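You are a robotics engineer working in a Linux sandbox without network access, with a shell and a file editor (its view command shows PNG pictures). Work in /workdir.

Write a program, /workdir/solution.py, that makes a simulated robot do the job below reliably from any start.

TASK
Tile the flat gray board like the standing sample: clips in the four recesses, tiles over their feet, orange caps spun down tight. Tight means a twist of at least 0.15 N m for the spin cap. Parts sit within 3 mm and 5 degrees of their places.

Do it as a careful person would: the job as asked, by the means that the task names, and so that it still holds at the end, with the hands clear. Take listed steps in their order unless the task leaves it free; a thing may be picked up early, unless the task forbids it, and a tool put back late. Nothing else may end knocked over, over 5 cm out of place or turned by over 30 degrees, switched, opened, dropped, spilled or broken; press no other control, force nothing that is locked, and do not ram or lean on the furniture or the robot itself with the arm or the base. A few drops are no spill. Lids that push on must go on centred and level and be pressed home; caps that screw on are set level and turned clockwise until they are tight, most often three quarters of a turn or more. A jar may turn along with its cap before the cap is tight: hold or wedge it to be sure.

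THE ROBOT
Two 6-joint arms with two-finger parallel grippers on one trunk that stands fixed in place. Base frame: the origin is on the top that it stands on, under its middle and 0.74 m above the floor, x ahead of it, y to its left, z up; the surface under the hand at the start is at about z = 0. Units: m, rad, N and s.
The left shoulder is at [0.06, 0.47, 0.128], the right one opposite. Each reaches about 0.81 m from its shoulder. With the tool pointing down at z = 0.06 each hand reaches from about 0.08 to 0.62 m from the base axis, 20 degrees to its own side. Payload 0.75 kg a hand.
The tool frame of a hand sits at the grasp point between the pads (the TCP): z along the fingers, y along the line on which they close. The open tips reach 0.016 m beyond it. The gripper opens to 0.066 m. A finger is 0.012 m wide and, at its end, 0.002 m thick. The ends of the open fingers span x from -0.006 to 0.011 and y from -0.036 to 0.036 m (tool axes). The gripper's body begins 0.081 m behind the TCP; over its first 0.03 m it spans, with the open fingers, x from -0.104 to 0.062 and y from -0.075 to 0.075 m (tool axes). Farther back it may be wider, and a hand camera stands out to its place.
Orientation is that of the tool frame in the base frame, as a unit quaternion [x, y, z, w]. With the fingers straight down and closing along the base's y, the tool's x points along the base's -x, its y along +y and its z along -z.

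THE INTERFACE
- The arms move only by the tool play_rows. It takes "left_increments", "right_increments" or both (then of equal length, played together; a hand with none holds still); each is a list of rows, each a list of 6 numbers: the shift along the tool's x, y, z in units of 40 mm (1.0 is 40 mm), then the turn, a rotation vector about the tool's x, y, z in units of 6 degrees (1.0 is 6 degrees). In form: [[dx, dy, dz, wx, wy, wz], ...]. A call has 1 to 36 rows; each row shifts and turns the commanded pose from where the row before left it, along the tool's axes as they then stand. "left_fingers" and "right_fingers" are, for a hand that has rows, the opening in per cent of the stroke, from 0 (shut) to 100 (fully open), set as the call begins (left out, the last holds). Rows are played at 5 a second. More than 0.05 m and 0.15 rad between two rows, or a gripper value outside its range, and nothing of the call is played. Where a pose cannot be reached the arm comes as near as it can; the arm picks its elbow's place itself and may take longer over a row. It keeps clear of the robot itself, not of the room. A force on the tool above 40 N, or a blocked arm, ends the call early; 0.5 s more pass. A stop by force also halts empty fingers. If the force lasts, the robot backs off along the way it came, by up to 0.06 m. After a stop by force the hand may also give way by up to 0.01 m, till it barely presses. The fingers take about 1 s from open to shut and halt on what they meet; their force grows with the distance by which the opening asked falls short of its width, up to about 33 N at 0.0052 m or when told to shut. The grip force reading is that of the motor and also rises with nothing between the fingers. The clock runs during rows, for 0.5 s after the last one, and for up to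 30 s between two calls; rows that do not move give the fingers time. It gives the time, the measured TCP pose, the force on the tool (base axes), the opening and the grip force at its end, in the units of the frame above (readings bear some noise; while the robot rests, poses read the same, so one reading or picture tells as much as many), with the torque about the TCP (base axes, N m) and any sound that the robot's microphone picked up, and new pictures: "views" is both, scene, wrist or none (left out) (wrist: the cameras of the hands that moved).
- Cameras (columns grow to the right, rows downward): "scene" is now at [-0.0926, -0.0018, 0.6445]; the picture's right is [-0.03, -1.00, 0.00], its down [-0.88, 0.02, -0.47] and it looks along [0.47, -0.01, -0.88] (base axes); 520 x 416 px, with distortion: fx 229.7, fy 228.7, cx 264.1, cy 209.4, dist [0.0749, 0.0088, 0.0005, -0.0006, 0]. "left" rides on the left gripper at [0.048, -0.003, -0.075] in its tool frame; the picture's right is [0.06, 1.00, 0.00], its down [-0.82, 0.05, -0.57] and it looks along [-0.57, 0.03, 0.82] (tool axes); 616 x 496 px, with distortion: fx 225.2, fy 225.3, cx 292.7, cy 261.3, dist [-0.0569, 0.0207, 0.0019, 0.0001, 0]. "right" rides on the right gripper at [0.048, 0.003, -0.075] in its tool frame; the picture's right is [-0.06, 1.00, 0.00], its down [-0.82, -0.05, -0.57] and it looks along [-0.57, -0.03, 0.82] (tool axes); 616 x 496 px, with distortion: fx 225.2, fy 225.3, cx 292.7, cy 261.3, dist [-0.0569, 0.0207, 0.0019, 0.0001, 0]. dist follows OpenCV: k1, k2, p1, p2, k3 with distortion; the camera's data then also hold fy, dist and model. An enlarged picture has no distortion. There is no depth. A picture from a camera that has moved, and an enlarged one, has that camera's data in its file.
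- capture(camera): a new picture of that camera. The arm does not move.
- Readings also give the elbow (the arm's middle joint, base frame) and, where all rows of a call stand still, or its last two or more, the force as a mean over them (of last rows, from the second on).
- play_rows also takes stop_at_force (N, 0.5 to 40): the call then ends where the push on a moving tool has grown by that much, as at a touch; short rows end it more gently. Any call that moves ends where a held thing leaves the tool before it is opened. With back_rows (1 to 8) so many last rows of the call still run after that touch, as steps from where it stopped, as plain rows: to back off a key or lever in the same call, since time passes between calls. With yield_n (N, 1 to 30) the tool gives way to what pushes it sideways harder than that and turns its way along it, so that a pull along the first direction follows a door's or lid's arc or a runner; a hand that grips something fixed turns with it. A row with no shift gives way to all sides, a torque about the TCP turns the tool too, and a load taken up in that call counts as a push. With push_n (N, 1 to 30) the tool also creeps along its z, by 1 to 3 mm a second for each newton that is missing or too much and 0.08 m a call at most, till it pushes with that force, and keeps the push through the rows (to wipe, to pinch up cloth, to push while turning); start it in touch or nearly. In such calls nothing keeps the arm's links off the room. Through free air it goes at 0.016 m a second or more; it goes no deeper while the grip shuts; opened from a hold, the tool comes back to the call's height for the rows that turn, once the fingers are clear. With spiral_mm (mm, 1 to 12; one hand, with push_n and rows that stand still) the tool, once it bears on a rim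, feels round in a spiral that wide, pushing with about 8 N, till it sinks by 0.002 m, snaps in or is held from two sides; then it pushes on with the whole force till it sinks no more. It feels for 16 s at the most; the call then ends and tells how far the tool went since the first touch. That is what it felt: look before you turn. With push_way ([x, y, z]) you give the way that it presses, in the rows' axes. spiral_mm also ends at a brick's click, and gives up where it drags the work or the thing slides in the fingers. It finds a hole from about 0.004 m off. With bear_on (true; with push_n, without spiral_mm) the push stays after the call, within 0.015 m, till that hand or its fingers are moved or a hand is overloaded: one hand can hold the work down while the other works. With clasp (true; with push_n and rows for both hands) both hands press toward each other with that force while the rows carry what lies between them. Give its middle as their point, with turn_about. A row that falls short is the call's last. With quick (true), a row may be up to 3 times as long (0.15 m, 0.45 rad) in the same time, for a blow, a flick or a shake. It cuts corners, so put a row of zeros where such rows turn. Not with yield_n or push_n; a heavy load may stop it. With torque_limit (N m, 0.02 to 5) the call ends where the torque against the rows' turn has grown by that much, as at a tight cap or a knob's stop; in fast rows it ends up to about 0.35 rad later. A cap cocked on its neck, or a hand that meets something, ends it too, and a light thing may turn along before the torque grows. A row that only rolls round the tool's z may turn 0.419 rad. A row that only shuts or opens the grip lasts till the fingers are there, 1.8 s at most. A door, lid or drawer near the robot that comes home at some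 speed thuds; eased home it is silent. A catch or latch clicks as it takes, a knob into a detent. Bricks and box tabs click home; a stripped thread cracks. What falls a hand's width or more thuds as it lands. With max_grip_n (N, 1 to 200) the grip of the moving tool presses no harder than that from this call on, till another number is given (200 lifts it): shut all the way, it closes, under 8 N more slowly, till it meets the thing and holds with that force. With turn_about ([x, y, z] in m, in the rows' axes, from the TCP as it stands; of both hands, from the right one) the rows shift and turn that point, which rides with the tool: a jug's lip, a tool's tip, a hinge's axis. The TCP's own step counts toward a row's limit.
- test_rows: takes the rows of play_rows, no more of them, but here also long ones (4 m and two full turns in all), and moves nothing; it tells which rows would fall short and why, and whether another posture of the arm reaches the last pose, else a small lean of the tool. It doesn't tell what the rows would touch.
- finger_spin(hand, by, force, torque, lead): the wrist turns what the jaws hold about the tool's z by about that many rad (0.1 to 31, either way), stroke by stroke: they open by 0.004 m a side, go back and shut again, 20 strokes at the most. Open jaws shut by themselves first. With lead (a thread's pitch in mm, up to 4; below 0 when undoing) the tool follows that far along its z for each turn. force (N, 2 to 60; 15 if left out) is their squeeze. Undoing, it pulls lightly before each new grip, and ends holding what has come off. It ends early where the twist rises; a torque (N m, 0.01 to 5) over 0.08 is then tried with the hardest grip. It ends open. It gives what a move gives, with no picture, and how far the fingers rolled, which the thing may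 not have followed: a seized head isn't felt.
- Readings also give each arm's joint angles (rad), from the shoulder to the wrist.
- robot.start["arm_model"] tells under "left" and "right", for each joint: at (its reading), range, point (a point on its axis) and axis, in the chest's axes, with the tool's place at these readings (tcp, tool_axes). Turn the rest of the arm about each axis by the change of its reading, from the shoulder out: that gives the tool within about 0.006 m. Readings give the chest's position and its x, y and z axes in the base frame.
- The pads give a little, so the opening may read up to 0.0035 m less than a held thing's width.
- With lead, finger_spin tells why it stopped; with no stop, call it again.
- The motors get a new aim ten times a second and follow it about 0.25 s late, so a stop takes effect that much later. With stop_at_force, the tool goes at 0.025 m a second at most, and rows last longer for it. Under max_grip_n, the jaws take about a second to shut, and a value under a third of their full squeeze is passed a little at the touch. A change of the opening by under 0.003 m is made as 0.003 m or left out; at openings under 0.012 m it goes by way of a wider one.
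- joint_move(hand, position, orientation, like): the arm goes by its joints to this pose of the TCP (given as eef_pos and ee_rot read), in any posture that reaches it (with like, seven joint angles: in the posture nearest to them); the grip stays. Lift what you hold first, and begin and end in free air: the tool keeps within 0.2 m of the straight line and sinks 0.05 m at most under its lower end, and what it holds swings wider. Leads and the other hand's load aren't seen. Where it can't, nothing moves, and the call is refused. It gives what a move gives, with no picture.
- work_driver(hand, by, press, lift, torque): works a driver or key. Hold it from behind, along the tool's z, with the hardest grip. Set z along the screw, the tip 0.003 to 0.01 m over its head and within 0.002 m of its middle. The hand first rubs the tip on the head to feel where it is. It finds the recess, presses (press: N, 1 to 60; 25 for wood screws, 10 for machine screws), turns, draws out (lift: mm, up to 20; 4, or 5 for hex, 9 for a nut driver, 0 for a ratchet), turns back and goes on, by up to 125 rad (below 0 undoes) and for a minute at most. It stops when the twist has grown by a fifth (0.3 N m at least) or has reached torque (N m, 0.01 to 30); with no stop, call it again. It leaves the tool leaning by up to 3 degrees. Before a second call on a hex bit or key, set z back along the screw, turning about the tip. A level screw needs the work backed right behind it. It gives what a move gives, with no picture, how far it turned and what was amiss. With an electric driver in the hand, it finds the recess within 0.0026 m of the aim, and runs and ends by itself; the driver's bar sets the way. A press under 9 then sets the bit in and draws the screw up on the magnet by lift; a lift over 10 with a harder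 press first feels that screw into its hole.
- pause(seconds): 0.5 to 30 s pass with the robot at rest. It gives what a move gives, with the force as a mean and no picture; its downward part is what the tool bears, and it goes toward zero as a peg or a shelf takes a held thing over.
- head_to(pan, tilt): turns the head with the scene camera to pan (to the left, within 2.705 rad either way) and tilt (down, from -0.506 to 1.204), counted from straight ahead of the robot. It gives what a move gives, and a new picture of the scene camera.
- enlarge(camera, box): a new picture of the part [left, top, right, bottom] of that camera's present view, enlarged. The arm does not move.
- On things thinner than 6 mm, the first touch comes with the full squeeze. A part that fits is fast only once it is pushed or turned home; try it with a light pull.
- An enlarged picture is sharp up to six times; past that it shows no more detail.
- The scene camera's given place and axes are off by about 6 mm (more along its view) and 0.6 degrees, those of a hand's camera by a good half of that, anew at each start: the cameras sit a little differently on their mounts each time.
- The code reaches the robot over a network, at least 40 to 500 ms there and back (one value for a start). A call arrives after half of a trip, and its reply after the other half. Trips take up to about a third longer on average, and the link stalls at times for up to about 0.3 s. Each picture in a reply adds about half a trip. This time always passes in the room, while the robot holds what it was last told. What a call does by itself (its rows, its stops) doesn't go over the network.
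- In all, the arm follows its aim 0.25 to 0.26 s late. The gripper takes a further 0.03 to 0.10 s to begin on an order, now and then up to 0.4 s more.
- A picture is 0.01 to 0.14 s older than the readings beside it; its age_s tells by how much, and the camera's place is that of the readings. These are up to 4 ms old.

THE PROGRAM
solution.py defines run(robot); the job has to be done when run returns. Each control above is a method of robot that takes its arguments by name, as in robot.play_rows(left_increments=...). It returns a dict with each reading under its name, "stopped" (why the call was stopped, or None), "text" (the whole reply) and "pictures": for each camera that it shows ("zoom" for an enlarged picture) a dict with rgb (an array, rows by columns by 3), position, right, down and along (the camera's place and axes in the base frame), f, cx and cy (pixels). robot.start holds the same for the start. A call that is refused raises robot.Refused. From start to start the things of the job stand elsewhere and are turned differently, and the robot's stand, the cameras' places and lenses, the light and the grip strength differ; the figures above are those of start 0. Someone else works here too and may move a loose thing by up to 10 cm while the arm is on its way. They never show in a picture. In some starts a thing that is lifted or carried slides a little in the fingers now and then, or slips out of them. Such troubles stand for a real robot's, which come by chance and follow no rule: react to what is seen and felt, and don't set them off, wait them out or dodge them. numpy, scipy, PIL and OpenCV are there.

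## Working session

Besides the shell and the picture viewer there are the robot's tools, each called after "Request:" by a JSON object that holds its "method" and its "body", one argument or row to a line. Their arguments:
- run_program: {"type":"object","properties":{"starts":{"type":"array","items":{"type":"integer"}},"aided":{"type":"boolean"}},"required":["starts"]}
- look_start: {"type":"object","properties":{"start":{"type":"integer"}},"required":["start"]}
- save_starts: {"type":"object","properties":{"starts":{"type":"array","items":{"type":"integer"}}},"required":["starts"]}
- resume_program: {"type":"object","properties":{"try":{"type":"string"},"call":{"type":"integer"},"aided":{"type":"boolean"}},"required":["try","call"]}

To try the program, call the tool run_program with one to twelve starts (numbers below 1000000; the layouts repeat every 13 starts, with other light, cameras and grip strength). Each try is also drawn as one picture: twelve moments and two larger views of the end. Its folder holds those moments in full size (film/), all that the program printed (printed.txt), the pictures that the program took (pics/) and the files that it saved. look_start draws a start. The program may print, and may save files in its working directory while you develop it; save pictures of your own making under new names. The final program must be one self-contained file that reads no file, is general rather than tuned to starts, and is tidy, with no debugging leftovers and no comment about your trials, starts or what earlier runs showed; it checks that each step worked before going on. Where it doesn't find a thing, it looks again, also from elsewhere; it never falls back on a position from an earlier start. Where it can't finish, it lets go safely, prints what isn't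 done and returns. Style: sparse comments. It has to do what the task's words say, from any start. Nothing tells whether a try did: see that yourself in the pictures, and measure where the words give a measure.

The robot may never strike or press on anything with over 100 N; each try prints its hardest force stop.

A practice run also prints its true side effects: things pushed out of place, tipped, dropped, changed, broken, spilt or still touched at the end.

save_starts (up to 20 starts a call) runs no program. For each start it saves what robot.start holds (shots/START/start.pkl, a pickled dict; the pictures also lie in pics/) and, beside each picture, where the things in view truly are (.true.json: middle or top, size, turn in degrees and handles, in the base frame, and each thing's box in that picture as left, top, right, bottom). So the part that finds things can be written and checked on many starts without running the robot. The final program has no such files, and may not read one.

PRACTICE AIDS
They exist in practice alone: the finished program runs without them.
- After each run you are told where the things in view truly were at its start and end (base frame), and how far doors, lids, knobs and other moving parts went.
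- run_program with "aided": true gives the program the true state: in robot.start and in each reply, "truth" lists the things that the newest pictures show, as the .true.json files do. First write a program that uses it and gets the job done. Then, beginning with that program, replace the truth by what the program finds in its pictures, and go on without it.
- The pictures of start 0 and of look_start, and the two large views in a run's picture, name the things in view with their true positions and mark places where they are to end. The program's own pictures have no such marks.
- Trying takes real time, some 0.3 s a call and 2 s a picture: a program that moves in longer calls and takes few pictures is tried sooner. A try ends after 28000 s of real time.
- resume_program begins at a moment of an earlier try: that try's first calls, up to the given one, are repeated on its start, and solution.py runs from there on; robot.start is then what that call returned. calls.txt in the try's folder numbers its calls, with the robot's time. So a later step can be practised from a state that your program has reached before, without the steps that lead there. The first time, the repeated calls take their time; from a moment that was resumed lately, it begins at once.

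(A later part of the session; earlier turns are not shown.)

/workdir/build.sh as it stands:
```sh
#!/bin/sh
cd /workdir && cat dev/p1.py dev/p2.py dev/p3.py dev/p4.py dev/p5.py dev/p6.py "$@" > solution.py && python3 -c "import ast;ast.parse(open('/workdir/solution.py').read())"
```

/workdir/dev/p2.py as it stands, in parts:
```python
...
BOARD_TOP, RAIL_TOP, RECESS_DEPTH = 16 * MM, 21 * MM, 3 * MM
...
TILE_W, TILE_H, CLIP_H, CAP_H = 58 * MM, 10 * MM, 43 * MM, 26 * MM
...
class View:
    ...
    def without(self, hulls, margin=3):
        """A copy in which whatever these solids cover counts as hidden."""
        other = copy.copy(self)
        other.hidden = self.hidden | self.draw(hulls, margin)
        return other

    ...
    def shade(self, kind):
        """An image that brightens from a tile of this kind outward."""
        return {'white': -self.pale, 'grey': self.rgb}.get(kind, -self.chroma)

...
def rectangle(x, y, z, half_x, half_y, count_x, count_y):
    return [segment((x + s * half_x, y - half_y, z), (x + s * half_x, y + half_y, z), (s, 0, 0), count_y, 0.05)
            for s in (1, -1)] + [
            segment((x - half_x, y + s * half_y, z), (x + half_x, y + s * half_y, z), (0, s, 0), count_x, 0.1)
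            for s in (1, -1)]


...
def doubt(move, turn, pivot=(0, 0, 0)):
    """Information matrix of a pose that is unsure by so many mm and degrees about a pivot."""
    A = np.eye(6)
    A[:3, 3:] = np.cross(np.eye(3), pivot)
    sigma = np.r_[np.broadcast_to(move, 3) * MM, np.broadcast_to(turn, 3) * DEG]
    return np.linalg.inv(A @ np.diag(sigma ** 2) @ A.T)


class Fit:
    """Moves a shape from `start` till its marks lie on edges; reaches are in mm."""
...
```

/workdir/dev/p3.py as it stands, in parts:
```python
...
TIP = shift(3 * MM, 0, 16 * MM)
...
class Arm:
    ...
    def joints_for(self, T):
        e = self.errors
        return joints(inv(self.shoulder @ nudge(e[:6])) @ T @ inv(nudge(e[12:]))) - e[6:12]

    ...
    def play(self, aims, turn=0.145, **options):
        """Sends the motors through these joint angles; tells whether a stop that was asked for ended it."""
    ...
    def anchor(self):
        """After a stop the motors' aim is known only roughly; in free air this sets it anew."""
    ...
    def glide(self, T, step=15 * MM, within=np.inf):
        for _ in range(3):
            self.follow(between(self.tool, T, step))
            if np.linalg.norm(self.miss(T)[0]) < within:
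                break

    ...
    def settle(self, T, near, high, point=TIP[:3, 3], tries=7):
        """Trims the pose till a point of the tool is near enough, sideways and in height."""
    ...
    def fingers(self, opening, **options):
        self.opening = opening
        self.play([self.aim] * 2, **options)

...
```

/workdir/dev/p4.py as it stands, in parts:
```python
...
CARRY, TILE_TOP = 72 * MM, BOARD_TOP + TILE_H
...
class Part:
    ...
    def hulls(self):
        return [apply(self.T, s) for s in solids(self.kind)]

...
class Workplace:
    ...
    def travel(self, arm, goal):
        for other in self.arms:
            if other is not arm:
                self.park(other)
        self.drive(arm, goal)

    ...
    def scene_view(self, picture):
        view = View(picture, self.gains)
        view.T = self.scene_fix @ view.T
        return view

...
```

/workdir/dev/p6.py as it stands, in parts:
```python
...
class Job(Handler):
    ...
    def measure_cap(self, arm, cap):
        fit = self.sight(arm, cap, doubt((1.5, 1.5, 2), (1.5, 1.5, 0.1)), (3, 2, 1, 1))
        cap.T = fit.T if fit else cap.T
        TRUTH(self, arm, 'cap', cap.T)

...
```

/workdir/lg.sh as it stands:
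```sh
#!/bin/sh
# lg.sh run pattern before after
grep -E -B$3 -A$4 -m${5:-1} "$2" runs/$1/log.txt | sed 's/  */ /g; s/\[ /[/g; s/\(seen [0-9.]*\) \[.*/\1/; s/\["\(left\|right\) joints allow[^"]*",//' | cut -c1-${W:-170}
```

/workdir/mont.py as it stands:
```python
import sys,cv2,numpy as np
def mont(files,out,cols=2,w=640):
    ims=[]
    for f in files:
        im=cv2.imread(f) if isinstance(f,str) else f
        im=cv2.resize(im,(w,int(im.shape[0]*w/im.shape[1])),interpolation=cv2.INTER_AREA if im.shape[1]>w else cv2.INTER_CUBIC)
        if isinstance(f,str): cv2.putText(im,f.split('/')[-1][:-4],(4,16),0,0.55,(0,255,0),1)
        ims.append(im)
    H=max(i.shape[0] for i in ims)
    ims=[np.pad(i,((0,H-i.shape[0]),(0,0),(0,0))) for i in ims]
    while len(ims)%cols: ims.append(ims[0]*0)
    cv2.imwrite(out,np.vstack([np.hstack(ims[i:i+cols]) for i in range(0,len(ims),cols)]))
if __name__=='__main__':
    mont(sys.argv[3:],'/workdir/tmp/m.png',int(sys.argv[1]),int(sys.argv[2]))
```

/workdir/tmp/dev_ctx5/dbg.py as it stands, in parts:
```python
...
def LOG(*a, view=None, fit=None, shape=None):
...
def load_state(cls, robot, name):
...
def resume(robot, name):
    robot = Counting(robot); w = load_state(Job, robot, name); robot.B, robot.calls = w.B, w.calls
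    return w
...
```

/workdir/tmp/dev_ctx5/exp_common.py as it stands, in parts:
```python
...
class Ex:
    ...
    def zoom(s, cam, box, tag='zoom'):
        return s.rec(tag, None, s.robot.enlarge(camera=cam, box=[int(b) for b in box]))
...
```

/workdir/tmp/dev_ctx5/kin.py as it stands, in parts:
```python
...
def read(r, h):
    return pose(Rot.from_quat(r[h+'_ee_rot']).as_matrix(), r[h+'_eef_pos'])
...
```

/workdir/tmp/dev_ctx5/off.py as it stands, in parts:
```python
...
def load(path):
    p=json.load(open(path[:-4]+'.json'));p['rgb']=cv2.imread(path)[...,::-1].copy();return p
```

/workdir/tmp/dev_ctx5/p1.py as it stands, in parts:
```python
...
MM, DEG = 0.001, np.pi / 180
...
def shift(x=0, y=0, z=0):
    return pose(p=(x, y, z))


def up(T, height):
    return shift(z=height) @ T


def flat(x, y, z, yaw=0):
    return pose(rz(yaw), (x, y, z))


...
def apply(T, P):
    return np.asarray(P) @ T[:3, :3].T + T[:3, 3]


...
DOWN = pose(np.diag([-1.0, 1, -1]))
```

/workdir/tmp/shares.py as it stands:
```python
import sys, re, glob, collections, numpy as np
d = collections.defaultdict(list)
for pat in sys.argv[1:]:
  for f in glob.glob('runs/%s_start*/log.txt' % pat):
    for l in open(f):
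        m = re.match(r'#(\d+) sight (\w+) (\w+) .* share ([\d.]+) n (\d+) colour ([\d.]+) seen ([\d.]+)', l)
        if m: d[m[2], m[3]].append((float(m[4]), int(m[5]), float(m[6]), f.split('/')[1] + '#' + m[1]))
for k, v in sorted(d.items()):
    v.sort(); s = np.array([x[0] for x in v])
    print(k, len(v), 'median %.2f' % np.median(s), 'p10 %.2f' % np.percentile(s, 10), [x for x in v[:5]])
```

```bash
cd /workdir && for s in 104 107 113 110; do echo == $s; grep -E "twist|ALL|EASE|STEP 3|END" runs/031_start$s/log.txt | cut -c1-200; done; ./lg.sh 031_start110 "not where it was put" 8 14
```

```text
== 104
 STEP 3 cap_clip cap 0.031 0.07
         twist [0.0, -0.24, 0.18, 0.22, 0.28, 0.27, 0.29, 0.31]
     ALL r(0,62)0 y(-1,-62)0 w(64,0)0 w(-62,-1)0 c(30,-71)0 c(31,70)-3 c(-31,-71)0 c(-32,71)0
 STEP 3 cap_clip cap -0.031 -0.07
         twist [0.0, -0.13, 0.11, 0.14, 0.18, -0.01, 0.04, 0.04, 0.17, 0.2, 0.19, 0.25, 0.26, 0.23, 0.27, 0.32]
     ALL r(0,62)0 y(0,-62)0 w(64,0)0 w(-61,0)-1 c(31,-71)0 c(31,70)-3 c(-31,-70)-4 c(-31,71)0
 STEP 3 cap_clip cap 0.031 -0.07
         twist [0.0, -0.15, 0.25, 0.2, 0.28, 0.29, 0.29]
     ALL r(0,62)0 y(0,-61)0 w(63,0)0 w(-61,-1)0 c(31,-70)-4 c(31,70)-3 c(-31,-70)-3 c(-31,71)0
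 STEP 3 cap_clip cap -0.031 0.07
         twist [0.0, -0.17, 0.18, 0.22, 0.27, 0.27, 0.29, 0.26, 0.31, 0.3]
     ALL r(0,61)1 y(0,-61)0 w(64,0)0 w(-61,0)-1 c(31,-70)-3 c(31,69)-2 c(-31,-70)-3 c(-30,70)-3
 END red[0, 61, 21] y1 t0 yellow[0, -61, 21] y0 t0 white[64, 0, 21] y0 t0 white[-61, 0, 21] y-1 t0 clip[31, -70, 35] y-3 t0 clip[31, 69, 35] y-2 t0 clip[-31, -70, 35] y-3 t0 clip[-30, 70, 35] y-3 t0 c
== 107
 STEP 3 cap_clip cap 0.031 0.07
         twist [0.0, -0.18, 0.19, 0.24, 0.18, 0.29, 0.21, 0.25, 0.26, 0.16, 0.18, 0.15, 0.16, 0.1, 0.06, 0.06]
         twist [0.0, 0.0, 0.23, 0.29, 0.27, 0.32, 0.27, 0.34, 0.34]
     ALL r(0,61)-1 y(0,-62)0 w(61,-1)0 w(-62,-1)0 c(30,70)-4 c(-31,-71)-1 c(-31,69)0 c(30,-70)0
 STEP 3 cap_clip cap -0.031 -0.07
         twist [0.0, -0.23, 0.12, 0.34, 0.29]
     ALL r(0,61)-1 y(-1,-60)0 w(61,-1)0 w(-64,0)2 c(30,70)-4 c(-32,-70)-1 c(-30,69)-1
 EASE OFF
         twist [0.0, -0.19, 0.08, 0.22, 0.28, 0.21, 0.24, 0.25, 0.22, 0.25, 0.25, 0.21, 0.2, 0.19, 0.08, 0.13]
         twist [0.0, -0.24, 0.16, 0.21, 0.24, 0.25, 0.27, 0.26, 0.25, 0.24, 0.21, 0.2, 0.17, 0.16, 0.14, 0.1]
         twist [0.0, -0.21, 0.22, 0.17, 0.14, 0.18, 0.19, 0.16, 0.13, 0.05, 0.05, 0.16, 0.21, 0.23, 0.29, 0.27]
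     ALL r(0,61)-1 y(0,-61)-2 w(61,-1)0 w(-63,0)2 c(31,70)-3 c(-31,-70)-4 c(-30,69)0
 STEP 3 cap_clip cap 0.031 -0.07
         twist [0.0, -0.19, 0.18, 0.23, 0.32, 0.27, 0.3, 0.35]
     ALL r(0,61)0 y(0,-60)-1 w(62,-1)0 w(-64,0)1 c(31,70)-3 c(-30,69)0 c(31,-70)-3
 STEP 3 cap_clip cap -0.031 0.07
         twist [0.0, -0.21, 0.12, 0.28, 0.28, 0.28, 0.33, 0.28, 0.32, 0.29]
     ALL r(0,61)0 y(0,-61)-1 w(61,0)0 w(-64,0)2 c(30,70)-3 c(-31,69)-2
 END red[0, 61, 21] y0 t0 yellow[0, -61, 21] y-1 t0 white[61, 0, 21] y0 t0 white[-64, 0, 21] y2 t0 clip[30, 70, 35] y-3 t0 clip[-31, -70, 35] y-3 t0 clip[-31, 69, 35] y-2 t0 clip[31, -70, 35] y-2 t0 c
== 113
 STEP 3 cap_clip cap 0.031 0.07
         twist [0.0, -0.2, 0.07, 0.29, 0.34]
     ALL r(-1,62)0 y(-1,-62)0 w(-62,-1)0 w(61,0)-1 c(30,71)-1 c(-31,70)0
 STEP 3 cap_clip cap -0.031 -0.07
         twist [0.0, -0.16, 0.26, 0.32, 0.28, 0.3, 0.31]
     ALL r(0,61)0 y(-1,-61)-2 w(-64,-1)0 w(61,0)-1 c(30,71)-1 c(-31,-70)-3
 STEP 3 cap_clip cap 0.031 -0.07
         twist [0.0, -0.13, 0.22, 0.26, 0.29, 0.3]
     ALL r(0,61)0 y(-1,-61)-2 w(-64,-1)0 w(63,0)0 c(31,70)0 c(-31,-70)-3 c(31,-70)-3
 STEP 3 cap_clip cap -0.031 0.07
         twist [0.0, -0.22, 0.18, 0.18, 0.13, 0.05, 0.06, 0.21, 0.24, 0.22, 0.31, 0.27, 0.32, 0.3]
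     ALL r(1,61)0 y(-1,-60)-2 w(-64,0)0 w(63,0)0 c(31,70)-1 c(-32,70)-1
 EASE OFF
         twist [0.0, -0.07, 0.3, 0.29]
     ALL r(0,61)0 y(0,-60)-2 w(-63,0)0 w(63,1)0 c(30,71)-1 c(-31,70)-3
 END red[0, 61, 21] y0 t0 yellow[0, -60, 21] y-2 t0 white[-63, 0, 21] y0 t0 white[63, 1, 21] y0 t0 clip[30, 71, 35] y-1 t0 clip[-31, 70, 35] y-3 t0 clip[-31, -70, 35] y-3 t0 clip[31, -70, 35] y-3 t0 c
== 110
 STEP 3 cap_clip cap 0.031 0.07
         twist [0.0, 0.0, 0.19, 0.35, 0.35]
     ALL r(0,62)0 y(-1,-61)0 w(61,-1)-1 w(-62,0)0 c(-32,-71)0 c(30,70)-4 c(-31,69)0 c(30,-69)0
 STEP 3 cap_clip cap -0.031 -0.07
         twist [0.0, -0.11, 0.16, 0.28, 0.32, 0.26, 0.3, 0.23, 0.26, 0.25, 0.26, 0.28, 0.23, 0.2, 0.2, 0.2]
     ALL r(0,62)0 y(0,-61)-1 w(61,-1)0 w(-62,1)-1 c(-31,-71)-1 c(31,70)-3 c(-31,69)0 c(30,-69)-1
 STEP 3 cap_clip cap 0.031 -0.07
         twist [0.0, -0.16, 0.31, 0.21, 0.38, 0.38]
     ALL r(0,61)0 y(0,-61)-1 w(61,-1)0 w(-62,1)-1 c(-31,-71)-1 c(31,70)-3 c(-31,69)0 c(30,-70)-4
 STEP 3 cap_clip cap -0.031 0.07
         twist [0.0, -0.15, 0.15, 0.2, 0.21, 0.23, 0.24, 0.29, 0.27, 0.27, 0.29, 0.3]
     ALL r(0,61)0 y(0,-60)-1 w(61,0)0 w(-63,1)-1 c(-31,-71)-1 c(31,70)-3 c(-30,70)-3 c(30,-70)-3
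 END red[0, 61, 21] y0 t0 yellow[0, -60, 21] y-1 t0 white[61, 0, 21] y0 t0 white[-63, 1, 21] y-1 t0 clip[-31, -71, 35] y-1 t0 clip[31, 70, 35] y-3 t0 clip[-30, 70, 35] y-3 t0 clip[30, -70, 35] y-3 t0 
 aligned r c164 t 289.1 [0.62 61.32 24.72] [0.1 0.32 -0.28 -0.11 0.29 -0.19] F [0.3 0.6 0.5] w 57.4 
 sunk r c165 t 291.1 [0.54 60.72 15.74] [0.03 -0.28 -0.26 -0.35 0.36 0.26] F [0.5 0. 2.1] w 57.4 
#27 sight red False [0.11 -1.32 -0.86 -0.03 -0.18 0.28] share 0.99 n 99 colour 0.57 seen 0.86
#28 lengthwise [0. 0.27 0. 0. -0. 0. ] y 59.67 share 0.98 n 47
 TRUTH red [1. 60. 21.] yaw 0 tilt 0 [0.016, 0.026] {} est [0.66 59.67 16. ] 0.5
 grasp r c172 t 298.4 [1.76 43.73 19.69] [0.94 1. 0.46 0.06 0.04 -0.01] F [-0.5 -0.7 0.7] w 66.0 
 aligned r c180 t 306.9 [0.56 59.87 16.22] [0.04 -1.53 0.22 0.1 0.77 -0.16] F [-0.6 -2. 1.4] w 57.4 
#29 sight red False [-0.14 -0.57 -1.11 0.25 -0.04 0.63] share 0.51 n 51 colour 0.56 seen 0.86
 TROUBLE a red part is not where it was put
CHECKPOINT 184 310.7 cpu 29
CHECKPOINT 186 313.6 cpu 29
 trace red [5.33 61.17]
#30 fallen red [0.28 61.04 15.36] tilt 1 share 0.80 n 225 colour 0.96 agree 0.71
#31 fallen red [0.28 61.04 15.36] tilt 1 share 0.80 n 225 colour 0.96 agree 0.71
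#32 fallen red [0.28 61.04 15.36] tilt 1 share 0.80 n 225 colour 0.96 agree 0.71
 TRUTH red [1. 60. 21.] yaw 0 tilt 0 [0.016, 0.026] {} est [0.28 61.04 15.36] -0.1
 inspect clip [-31.05 -70.55] yaw -0.5 share 1.00 n 50
 inspect clip [-31.37 69.66] yaw -0.2 share 1.00 n 24
 inspect clip [30.81 -69.07] yaw -0.1 share 1.00 n 57
 STEP 1 lay_half red 0 0.061
 clear red [0.28 61.04 15.36] tilt 0 left tool tilt 0
#33 sight red False [0.75 -0.53 -0.11 -0.14 -0.23 0.25] share 0.98 n 97 colour 0.77 seen 0.86
#34 sight red False [0.04 -0.54 0.06 0.23 0.05 -0.14] share 0.99 n 78 colour 0.68 seen 0.53
```

View /workdir/runs/031_start107/film.png

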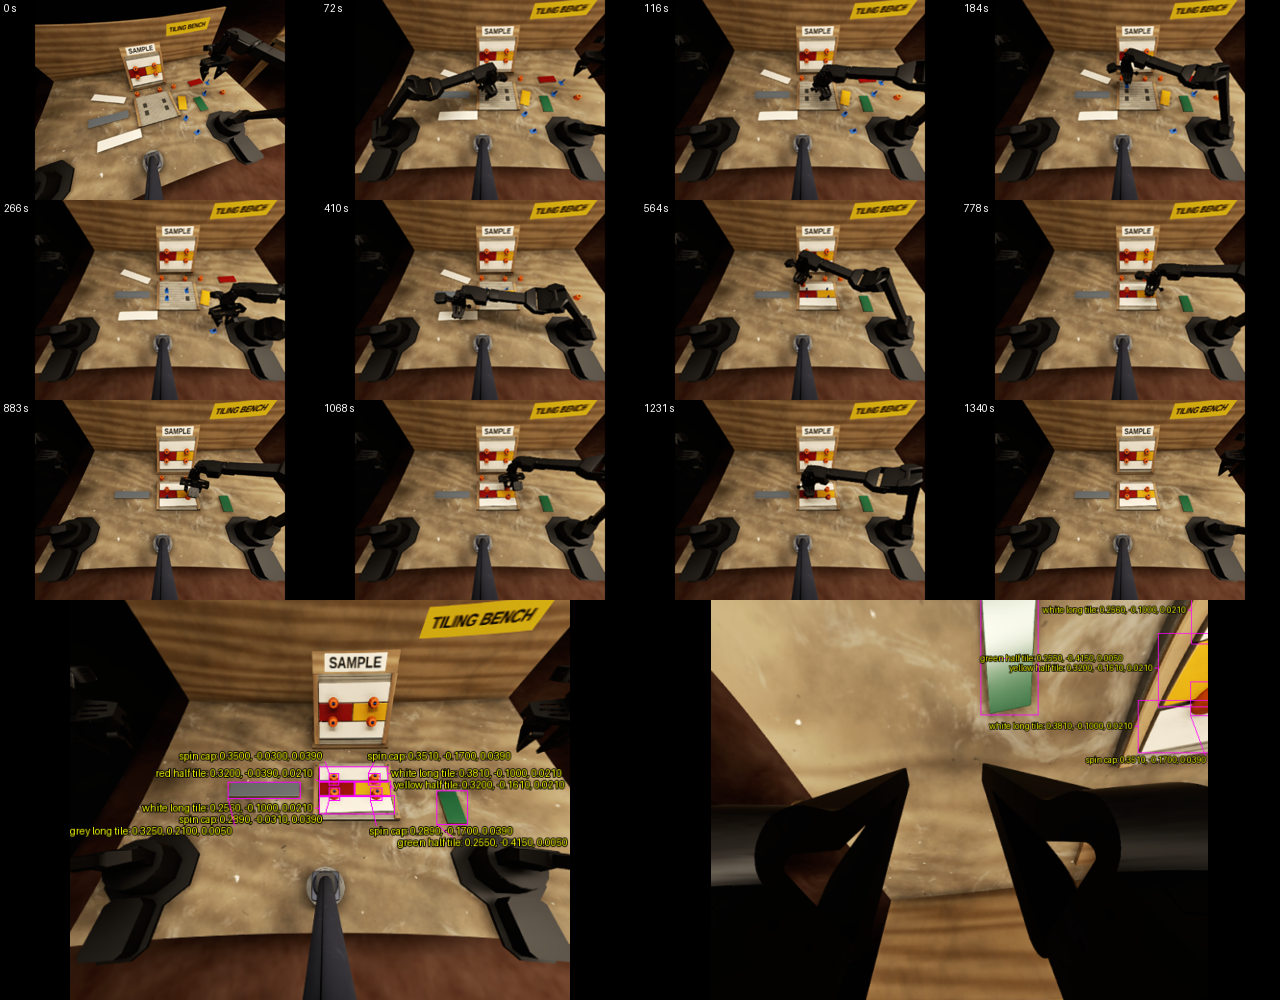

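```bash
cd /workdir && cat > tmp/wx.py <<'EOF'
import re, glob, sys, numpy as np
np.set_printoptions(precision=2, suppress=True, linewidth=200)
num = lambda s: [float(x) for x in re.findall(r'-?\d+\.?\d*', s)]
H, K = [], []
for f in sorted(glob.glob('runs/%s_start*/log.txt' % sys.argv[1])):
    L = open(f).read().split('\n')
    end = next((l for l in L if l.startswith(' END')), '')
    true = sorted(num(m)[0] for m in re.findall(r'white\[[^\]]*\]', end))
    est = sorted(num(l.split('white')[1])[0] for l in [l for l in L if 'inspect white' in l][-2:])
    hand = [(num(l.split('white')[1])[0], num(l.split('est')[1])[0]) for l in L if 'TRUTH white' in l and ' 21.]' in l and abs(num(l.split('white')[1])[0]) < 67]
    print(f.split('/')[1], 'true', true, 'head', est, 'hand', ' '.join('%d:%.1f' % h for h in hand))
    H += list(zip(true, est)); K += hand
for name, A in (('head', np.array(H)), ('hand', np.array(K))):
    for s in (1, -1):
        e = (A[:, 1] - A[:, 0])[A[:, 0] * s > 0]; print(name, s, 'bias %.2f sd %.2f' % (e.mean(), e.std()))
EOF
python3 tmp/wx.py 031; cat > tmp/tw.py <<'EOF'
import re, glob, sys, numpy as np
for f in sorted(glob.glob('runs/%s_start*/log.txt' % sys.argv[1])):
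    out = []
    for l in open(f):
        if 'STEP 3' in l: out.append('|')
        if 'twist' in l:
            v = np.array(eval(l.split('twist')[1]))
            out.append('%.2f/%.2f(%d)' % (max(np.minimum(v[1:], v[:-1])), max(np.convolve(v, np.ones(3) / 3, 'valid')), len(v)))
    print(f.split('/')[1], *out)
EOF
python3 tmp/tw.py 031
```

```text
031_start104 true [-61.0, 64.0] head [-62.26, 62.67] hand 60:60.6 -62:-61.2 64:62.0 -61:-61.4 63:62.8 -61:-62.2
031_start106 true [-61.0, 62.0] head [-62.0, 61.6] hand 60:60.2 -61:-61.2 61:59.6 -61:-61.2 62:61.5 -61:-61.6
031_start107 true [-64.0, 61.0] head [-64.72, 60.72] hand 60:60.3 -61:-61.2 61:61.2 -64:-64.0 -61:-61.3 -63:-62.6 62:61.7 -64:-62.6
031_start108 true [-62.0, 63.0] head [-62.48, 62.54] hand 60:60.1 -62:-61.5 62:60.9 -61:-61.6 63:62.2 -62:-62.5
031_start110 true [-63.0, 61.0] head [-63.41, 60.82] hand 60:59.8 -62:-61.8 61:59.5 -62:-61.7 61:61.8 -63:-63.1
031_start111 true [-61.0, 62.0] head [-62.07, 60.86] hand 60:59.8 -61:-61.2 61:60.0 -61:-60.4 62:61.8 -61:-61.3
031_start113 true [-63.0, 63.0] head [-63.34, 62.26] hand 60:60.5 -62:-61.9 61:60.2 -64:-62.6 63:63.4 -64:-64.1 -63:-62.8 -63:-63.4
031_start114 true [-62.0, 61.0] head [-63.09, 60.36] hand 60:60.9 -61:-60.3 61:61.3 -62:-61.8 61:61.4 -62:-61.1
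031_start115 true [-61.0, 61.0] head [-62.08, 60.47] hand 61:60.9 -62:-61.1 60:60.6 -61:-61.0 61:61.1 -61:-60.4
031_start116 true [-62.0, 61.0] head [-62.8, 60.76] hand 60:59.6 -61:-61.1 61:59.7 -62:-61.1 61:61.2 -62:-62.3
head 1 bias -0.59 sd 0.36
head -1 bias -0.82 sd 0.31
hand 1 bias -0.21 sd 0.72
hand -1 bias 0.13 sd 0.58
031_start104 | 0.29/0.29(8) | 0.27/0.27(16) | 0.29/0.29(7) | 0.30/0.29(10)
031_start106 | 0.29/0.29(6) | 0.33/0.32(7) | 0.29/0.29(7) | 0.32/0.31(9)
031_start107 | 0.25/0.25(16) 0.34/0.32(9) | 0.29/0.25(5) 0.25/0.24(16) 0.26/0.26(16) 0.27/0.26(16) | 0.30/0.31(8) | 0.29/0.31(10)
031_start108 | 0.32/0.30(9) | 0.30/0.30(16) | 0.30/0.30(7) | 0.29/0.26(5)
031_start110 | 0.35/0.30(5) | 0.28/0.29(16) | 0.38/0.32(6) | 0.29/0.29(12)
031_start111 | 0.31/0.24(5) | 0.29/0.23(5) | 0.23/0.22(16) 0.29/0.27(5) | 0.33/0.22(4)
031_start113 | 0.29/0.23(5) | 0.30/0.30(7) | 0.29/0.28(6) | 0.30/0.30(14) 0.29/0.17(4)
031_start114 | 0.30/0.29(5) | 0.31/0.30(8) | 0.30/0.28(12) | 0.29/0.28(14)
031_start115 | 0.29/0.29(10) | 0.33/0.31(9) | 0.30/0.33(11) | 0.32/0.31(5)
031_start116 | 0.29/0.29(16) | 0.29/0.30(8) | 0.29/0.28(13) | 0.29/0.29(16)
```

```bash
cd /workdir && ls runs/031_start104/pics | tail -8 && cat runs/031_start104/pics/$(ls runs/031_start104/pics | grep zoom | grep -v true | grep json | tail -1) | head -c 700; ls runs/031_start104/ | grep state | tr '\n' ' '; tail -5 runs/031_start104/calls.txt | cut -c1-200
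```

```text
763_zoom.json
763_zoom.png
764_zoom.json
764_zoom.png
766_zoom.json
766_zoom.png
767_scene.json
767_scene.png
{"position": [-0.0908, 0.0001, 0.6462], "right": [0.0017, -1.0, 0.0], "down": [-0.8686, -0.0015, -0.4955], "along": [0.4955, 0.0009, -0.8686], "f": 1259.1, "cx": 454.0, "cy": 304.5, "age_s": 0.021}state0.pkl state132.pkl state149.pkl state176.pkl state223.pkl state272.pkl state317.pkl state359.pkl state437.pkl state534.pkl state610.pkl state709.pkl state90.pkl 708 1220.4 s enlarge
709 1220.8 s enlarge
710 1225.5 s play_rows
711 1225.9 s enlarge
712 1226.4 s capture
```

```bash
cd /workdir && cat > tmp/t16.py <<'EOF'
import sys, glob, json, re
exec(''.join(open('/workdir/dev/%s.py' % n).read() for n in 'p1 p2 p3 p4 p5 p6 dbg'.split()))
class R: Refused = Exception
num = lambda s: [float(x) for x in re.findall(r'-?\d+\.?\d*', s)]
E = []
for d in sorted(glob.glob('/workdir/runs/031_start*')):
    st_ = max(glob.glob(d + '/state*.pkl'), key=lambda f: int(f.split('state')[1][:-4]))
    w = load_state(Job, R(), st_)
    end = next(l for l in open(d + '/log.txt') if l.startswith(' END'))
    true = sorted(num(m)[0] for m in re.findall(r'white\[[^\]]*\]', end))
    for f in sorted(glob.glob(d + '/pics/*zoom.json'))[::-1]:
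        p = json.load(open(f))
        if p['position'][2] > 0.5: break
    p['rgb'] = cv2.imread(f[:-4] + 'png')[..., ::-1]
    view = w.scene_view(p).without([h for q in w.parts if q.kind == 'cap' for h in q.hulls()])
    row = []
    for x in true:
        T = shift(x * MM, 0, BOARD_TOP)
        far, near, e1, e2 = rectangle(0, 0, TILE_H, TILE_W / 2 - 0.5 * MM, 0.1193, 20, 80)
        for m in (far, near):
            fit = Fit([view], lambda v, T: [(v, m, v.shade('white'))], T, doubt((3, 0.01, 0.01), (0.01, 0.01, 2)), (3, 2, 1.5, 1.5), 5)
            row.append(fit.T[0, 3] * 1000 - x)
    E.append(row); print(d[-3:], true, np.array(row))
E = np.array(E); print(E.mean(0), E.std(0))
cv2.imwrite('/workdir/tmp/m.png', view.rgb.clip(0, 255).astype(np.uint8)[..., ::-1])
EOF
python3 tmp/t16.py
```

```text
104 [-61.0, 64.0] [-0.47 -1.29 -0.79 -1.35]
106 [-61.0, 62.0] [-0.37 -1.03  0.12 -0.42]
107 [-64.0, 61.0] [ 0.11 -0.77  0.37 -0.5 ]
108 [-62.0, 63.0] [ 0.18 -0.56  0.03 -0.52]
110 [-63.0, 61.0] [ 0.43 -0.48  0.37 -0.42]
111 [-61.0, 62.0] [-0.27 -1.1  -0.54 -1.28]
113 [-63.0, 63.0] [ 0.34 -0.39 -0.28 -0.78]
114 [-62.0, 61.0] [-0.37 -1.15 -0.08 -0.82]
115 [-61.0, 61.0] [-0.38 -1.14  0.07 -0.74]
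116 [-62.0, 61.0] [ 0.08 -0.88  0.33 -0.49]
[-0.07 -0.88 -0.04 -0.73] [0.32 0.3  0.37 0.32]
```

View /workdir/tmp/m.png

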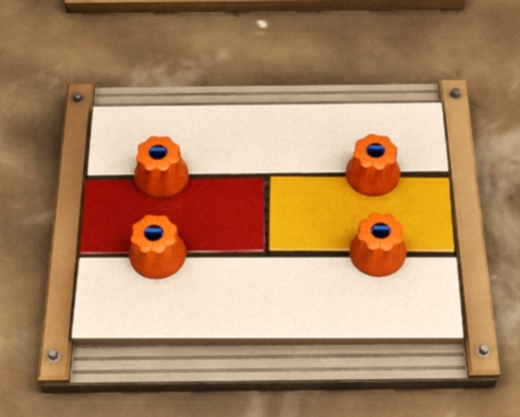

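```bash
cd /workdir && ls runs/031_start107/ | grep state | tr '\n' ' '; cat > dev/x14.py <<'EOF'

AX, ROLL = np.array([0, 0, TIP[2, 3]]), np.eye(6)[5]
def run(robot):
    w = resume(robot, STATE)
    arm = w.arms[1]
    for cap in [p for p in w.parts if p.kind == 'cap'][:3]:
        for depth in (14, 10.5, 17, 8.5):
            def over(height):
                T = shift(*cap.T[:2, 3], height) @ DOWN @ shift(z=-TIP[2, 3])
                return T @ flat(0, 0, 0, -0.5 - arm.joints_for(T)[5])
            arm.opening = 40 * MM
            w.travel(arm, over(CARRY))
            w.measure_cap(arm, cap)
            arm.settle(over(cap.T[2, 3] + depth * MM), 0.7 * MM, 1.5 * MM, AX)
            z = apply(arm.tool, AX)[2] - TILE_TOP
            arm.fingers(0)
            felt = []
            for _ in range(26):
                arm.play([arm.aim + ROLL * 0.04] * 2); felt.append(arm.twist)
                if min(felt[-2:]) > 0.42: break
            LOG('VAR', depth, 'z %.1f' % (z * 1000), 'grip', arm.reply['right_grip_force'], 'peak %.2f' % max(np.convolve(felt, np.ones(3) / 3, 'valid')), ' '.join('%d' % (f * 100) for f in felt))
            arm.fingers(40 * MM); arm.anchor()
            arm.glide(up(arm.tool, 45 * MM))
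EOF
n=$(ls runs/031_start107/ | grep state | sed 's/state//; s/.pkl//' | sort -n | tail -1); echo "STATE = '/workdir/runs/031_start107/state$n.pkl'" >> dev/x14.py; echo $n; ./build.sh dev/dbg.py dev/x14.py && python3 tmp/names.py
```

```text
state0.pkl state107.pkl state128.pkl state146.pkl state194.pkl state235.pkl state278.pkl state337.pkl state462.pkl state47.pkl state49.pkl state633.pkl state719.pkl state812.pkl state88.pkl 812
undefined set()
self attrs undefined set()
unused ['st', 'truth_of', 'report', 'run', 'seat_clip', 'lay_half', 'lay_long', 'cap_clip', 'work', 'finish', 'MOVES']
```

Request:
{"method": "resume_program", "body": {
  "try": "031_start107",
  "call": 812,
  "aided": true
}}

```text
start 107: the program ran to its end; ended at 1697 s after 288 calls; force stops 0; side effects: none; picture: runs/032_start107/film.png
truly, at the start (base frame, m): red half tile middle [0.458, -0.479, 0.005], turned 93.0 degrees; yellow half tile middle [0.299, -0.293, 0.005], turned -18.0 degrees; white long tile middle [0.168, 0.152, 0.005], turned 91.0 degrees; white long tile middle [0.494, 0.208, 0.005], turned -114.0 degrees; leveling clip middle [0.179, -0.266, 0.022], turned 40.0 degrees; leveling clip middle [0.074, -0.293, 0.022], turned -167.0 degrees; leveling clip middle [0.329, -0.489, 0.022], turned -118.0 degrees; leveling clip middle [0.426, -0.57, 0.022], turned -86.0 degrees; spin cap middle [0.476, 0.005, 0.013], turned -16.0 degrees; spin cap middle [0.468, -0.29, 0.013], turned -28.0 degrees; spin cap middle [0.467, -0.172, 0.013], turned -179.0 degrees; spin cap middle [0.298, -0.62, 0.013], turned -140.0 degrees; green half tile middle [0.255, -0.415, 0.005], turned 0.0 degrees; grey long tile middle [0.325, 0.21, 0.005], turned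 -90.0 degrees
truly, at the end (base frame, m): red half tile middle [0.32, -0.039, 0.021], turned 89.0 degrees; yellow half tile middle [0.32, -0.16, 0.021], turned 88.0 degrees; white long tile middle [0.381, -0.101, 0.021], turned 90.0 degrees; white long tile middle [0.256, -0.1, 0.021], turned -88.0 degrees; leveling clip middle [0.289, -0.03, 0.035], turned -95.0 degrees; spin cap middle [0.289, -0.03, 0.039], turned -88.0 degrees; spin cap middle [0.289, -0.17, 0.039], turned 45.0 degrees; spin cap middle [0.351, -0.17, 0.039], turned 27.0 degrees; spin cap middle [0.35, -0.031, 0.039], turned -64.0 degrees; grey long tile middle [0.325, 0.21, 0.005], turned -90.0 degrees; green half tile middle [0.255, -0.415, 0.005], turned 0.0 degrees
```

```bash
cd /workdir && grep VAR runs/032_start107/log.txt
```

```text
 VAR 14 z 14.3 grip 22.0 peak 0.43 0 4 5 17 24 31 34 36 44 48
 VAR 10.5 z 11.5 grip 21.3 peak 0.42 18 16 5 4 5 3 16 20 35 38 43 44
 VAR 17 z 18.9 grip 21.7 peak 0.40 24 19 20 0 2 2 4 8 11 21 30 28 41 40 38 37 40 40 37 13 10 13 13 20 19 21
 VAR 8.5 z 11.6 grip 21.8 peak 0.42 24 23 18 12 15 2 3 4 8 18 25 38 42 47 37 37 36 36 36 39 41 15 25 21 21 17
 VAR 14 z 16.4 grip 22.2 peak 0.46 27 34 35 38 42 48 48
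 VAR 10.5 z 13.4 grip 22.2 peak 0.43 1 3 16 27 32 41 47 40 35 43 43
 VAR 17 z 19.4 grip 22.3 peak 0.46 2 -3 5 15 26 33 39 42 48 47
 VAR 8.5 z 9.2 grip 22.2 peak 0.42 12 6 5 9 12 23 27 33 39 41 39 39 44 43
 VAR 14 z 14.6 grip 21.9 peak 0.43 6 19 28 32 36 37 40 48 39 42 40 37 42 40 38 36 27 25 20 19 23 23 31 41 44 43
 VAR 10.5 z 10.9 grip 22.2 peak 0.45 12 -1 10 8 16 21 34 38 47 51
 VAR 17 z 18.8 grip 22.0 peak 0.40 17 11 -2 10 6 7 17 22 31 35 39 39 42 36 36 41 37 15 8 9 17 21 20 26 25 37
 VAR 8.5 z 10.9 grip 22.4 peak 0.47 15 16 14 10 5 1 -2 20 24 34 53 54
```

```bash
cd /workdir && python3 mont.py 2 700 runs/031_start110/v027.jpg runs/031_start110/v029.jpg; python3 tmp/shares.py 031 | cut -c1-260
```

```text
('cap', 'False') 376 median 1.00 p10 0.97 [(0.89, 25, 0.53, '031_start114#122'), (0.9, 28, 0.61, '031_start115#125'), (0.92, 23, 0.77, '031_start113#120'), (0.92, 55, 0.6, '031_start104#122'), (0.93, 26, 0.59, '031_start107#81')]
('cap', 'True') 91 median 1.00 p10 0.84 [(0.53, 27, 0.25, '031_start104#77'), (0.67, 33, 0.33, '031_start106#102'), (0.73, 36, 0.56, '031_start108#72'), (0.76, 37, 0.4, '031_start107#110'), (0.76, 37, 0.47, '031_start104#124')]
('clip', 'False') 129 median 1.00 p10 0.80 [(0.0, 0, 0.0, '031_start107#2'), (0.0, 0, 0.0, '031_start115#1'), (0.77, 61, 0.87, '031_start111#1'), (0.78, 62, 0.97, '031_start113#6'), (0.78, 64, 0.88, '031_start106#6')]
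('clip', 'True') 93 median 1.00 p10 0.98 [(0.79, 48, 0.81, '031_start106#8'), (0.89, 42, 0.73, '031_start111#3'), (0.93, 65, 0.84, '031_start104#4'), (0.97, 39, 1.0, '031_start114#15'), (0.98, 40, 0.86, '031_start116#4')]
('red', 'False') 45 median 0.99 p10 0.87 [(0.07, 8, 0.31, '031_start106#24'), (0.51, 51, 0.56, '031_start110#29'), (0.72, 85, 0.51, '031_start106#23'), (0.81, 96, 0.54, '031_start110#37'), (0.87, 84, 0.64, '031_start110#38')]
('red', 'True') 41 median 0.96 p10 0.87 [(0.86, 70, 0.69, '031_start104#38'), (0.86, 72, 0.68, '031_start108#32'), (0.87, 69, 0.64, '031_start107#28'), (0.87, 90, 0.55, '031_start108#28'), (0.87, 90, 0.7, '031_start104#34')]
('white', 'False') 134 median 1.00 p10 1.00 [(0.97, 87, 0.91, '031_start116#87'), (0.97, 116, 0.75, '031_start114#110'), (0.98, 79, 0.93, '031_start107#106'), (0.98, 92, 0.94, '031_start111#91'), (0.98, 95, 0.93, '031_start115#99')]
('white', 'True') 64 median 0.99 p10 0.96 [(0.86, 117, 0.17, '031_start107#59'), (0.91, 111, 0.21, '031_start116#43'), (0.91, 127, 0.72, '031_start114#44'), (0.94, 132, 0.31, '031_start115#54'), (0.96, 120, 0.28, '031_start111#43')]
('yellow', 'False') 40 median 0.99 p10 0.82 [(0.09, 9, 0.2, '031_start110#46'), (0.79, 79, 0.72, '031_start115#44'), (0.8, 80, 0.73, '031_start115#46'), (0.8, 80, 0.75, '031_start114#38'), (0.82, 82, 0.55, '031_start108#43')]
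('yellow', 'True') 30 median 0.99 p10 0.94 [(0.87, 75, 0.24, '031_start104#47'), (0.91, 81, 0.49, '031_start108#40'), (0.92, 77, 0.43, '031_start106#43'), (0.94, 59, 0.73, '031_start107#40'), (0.94, 98, 0.23, '031_start104#46')]
```

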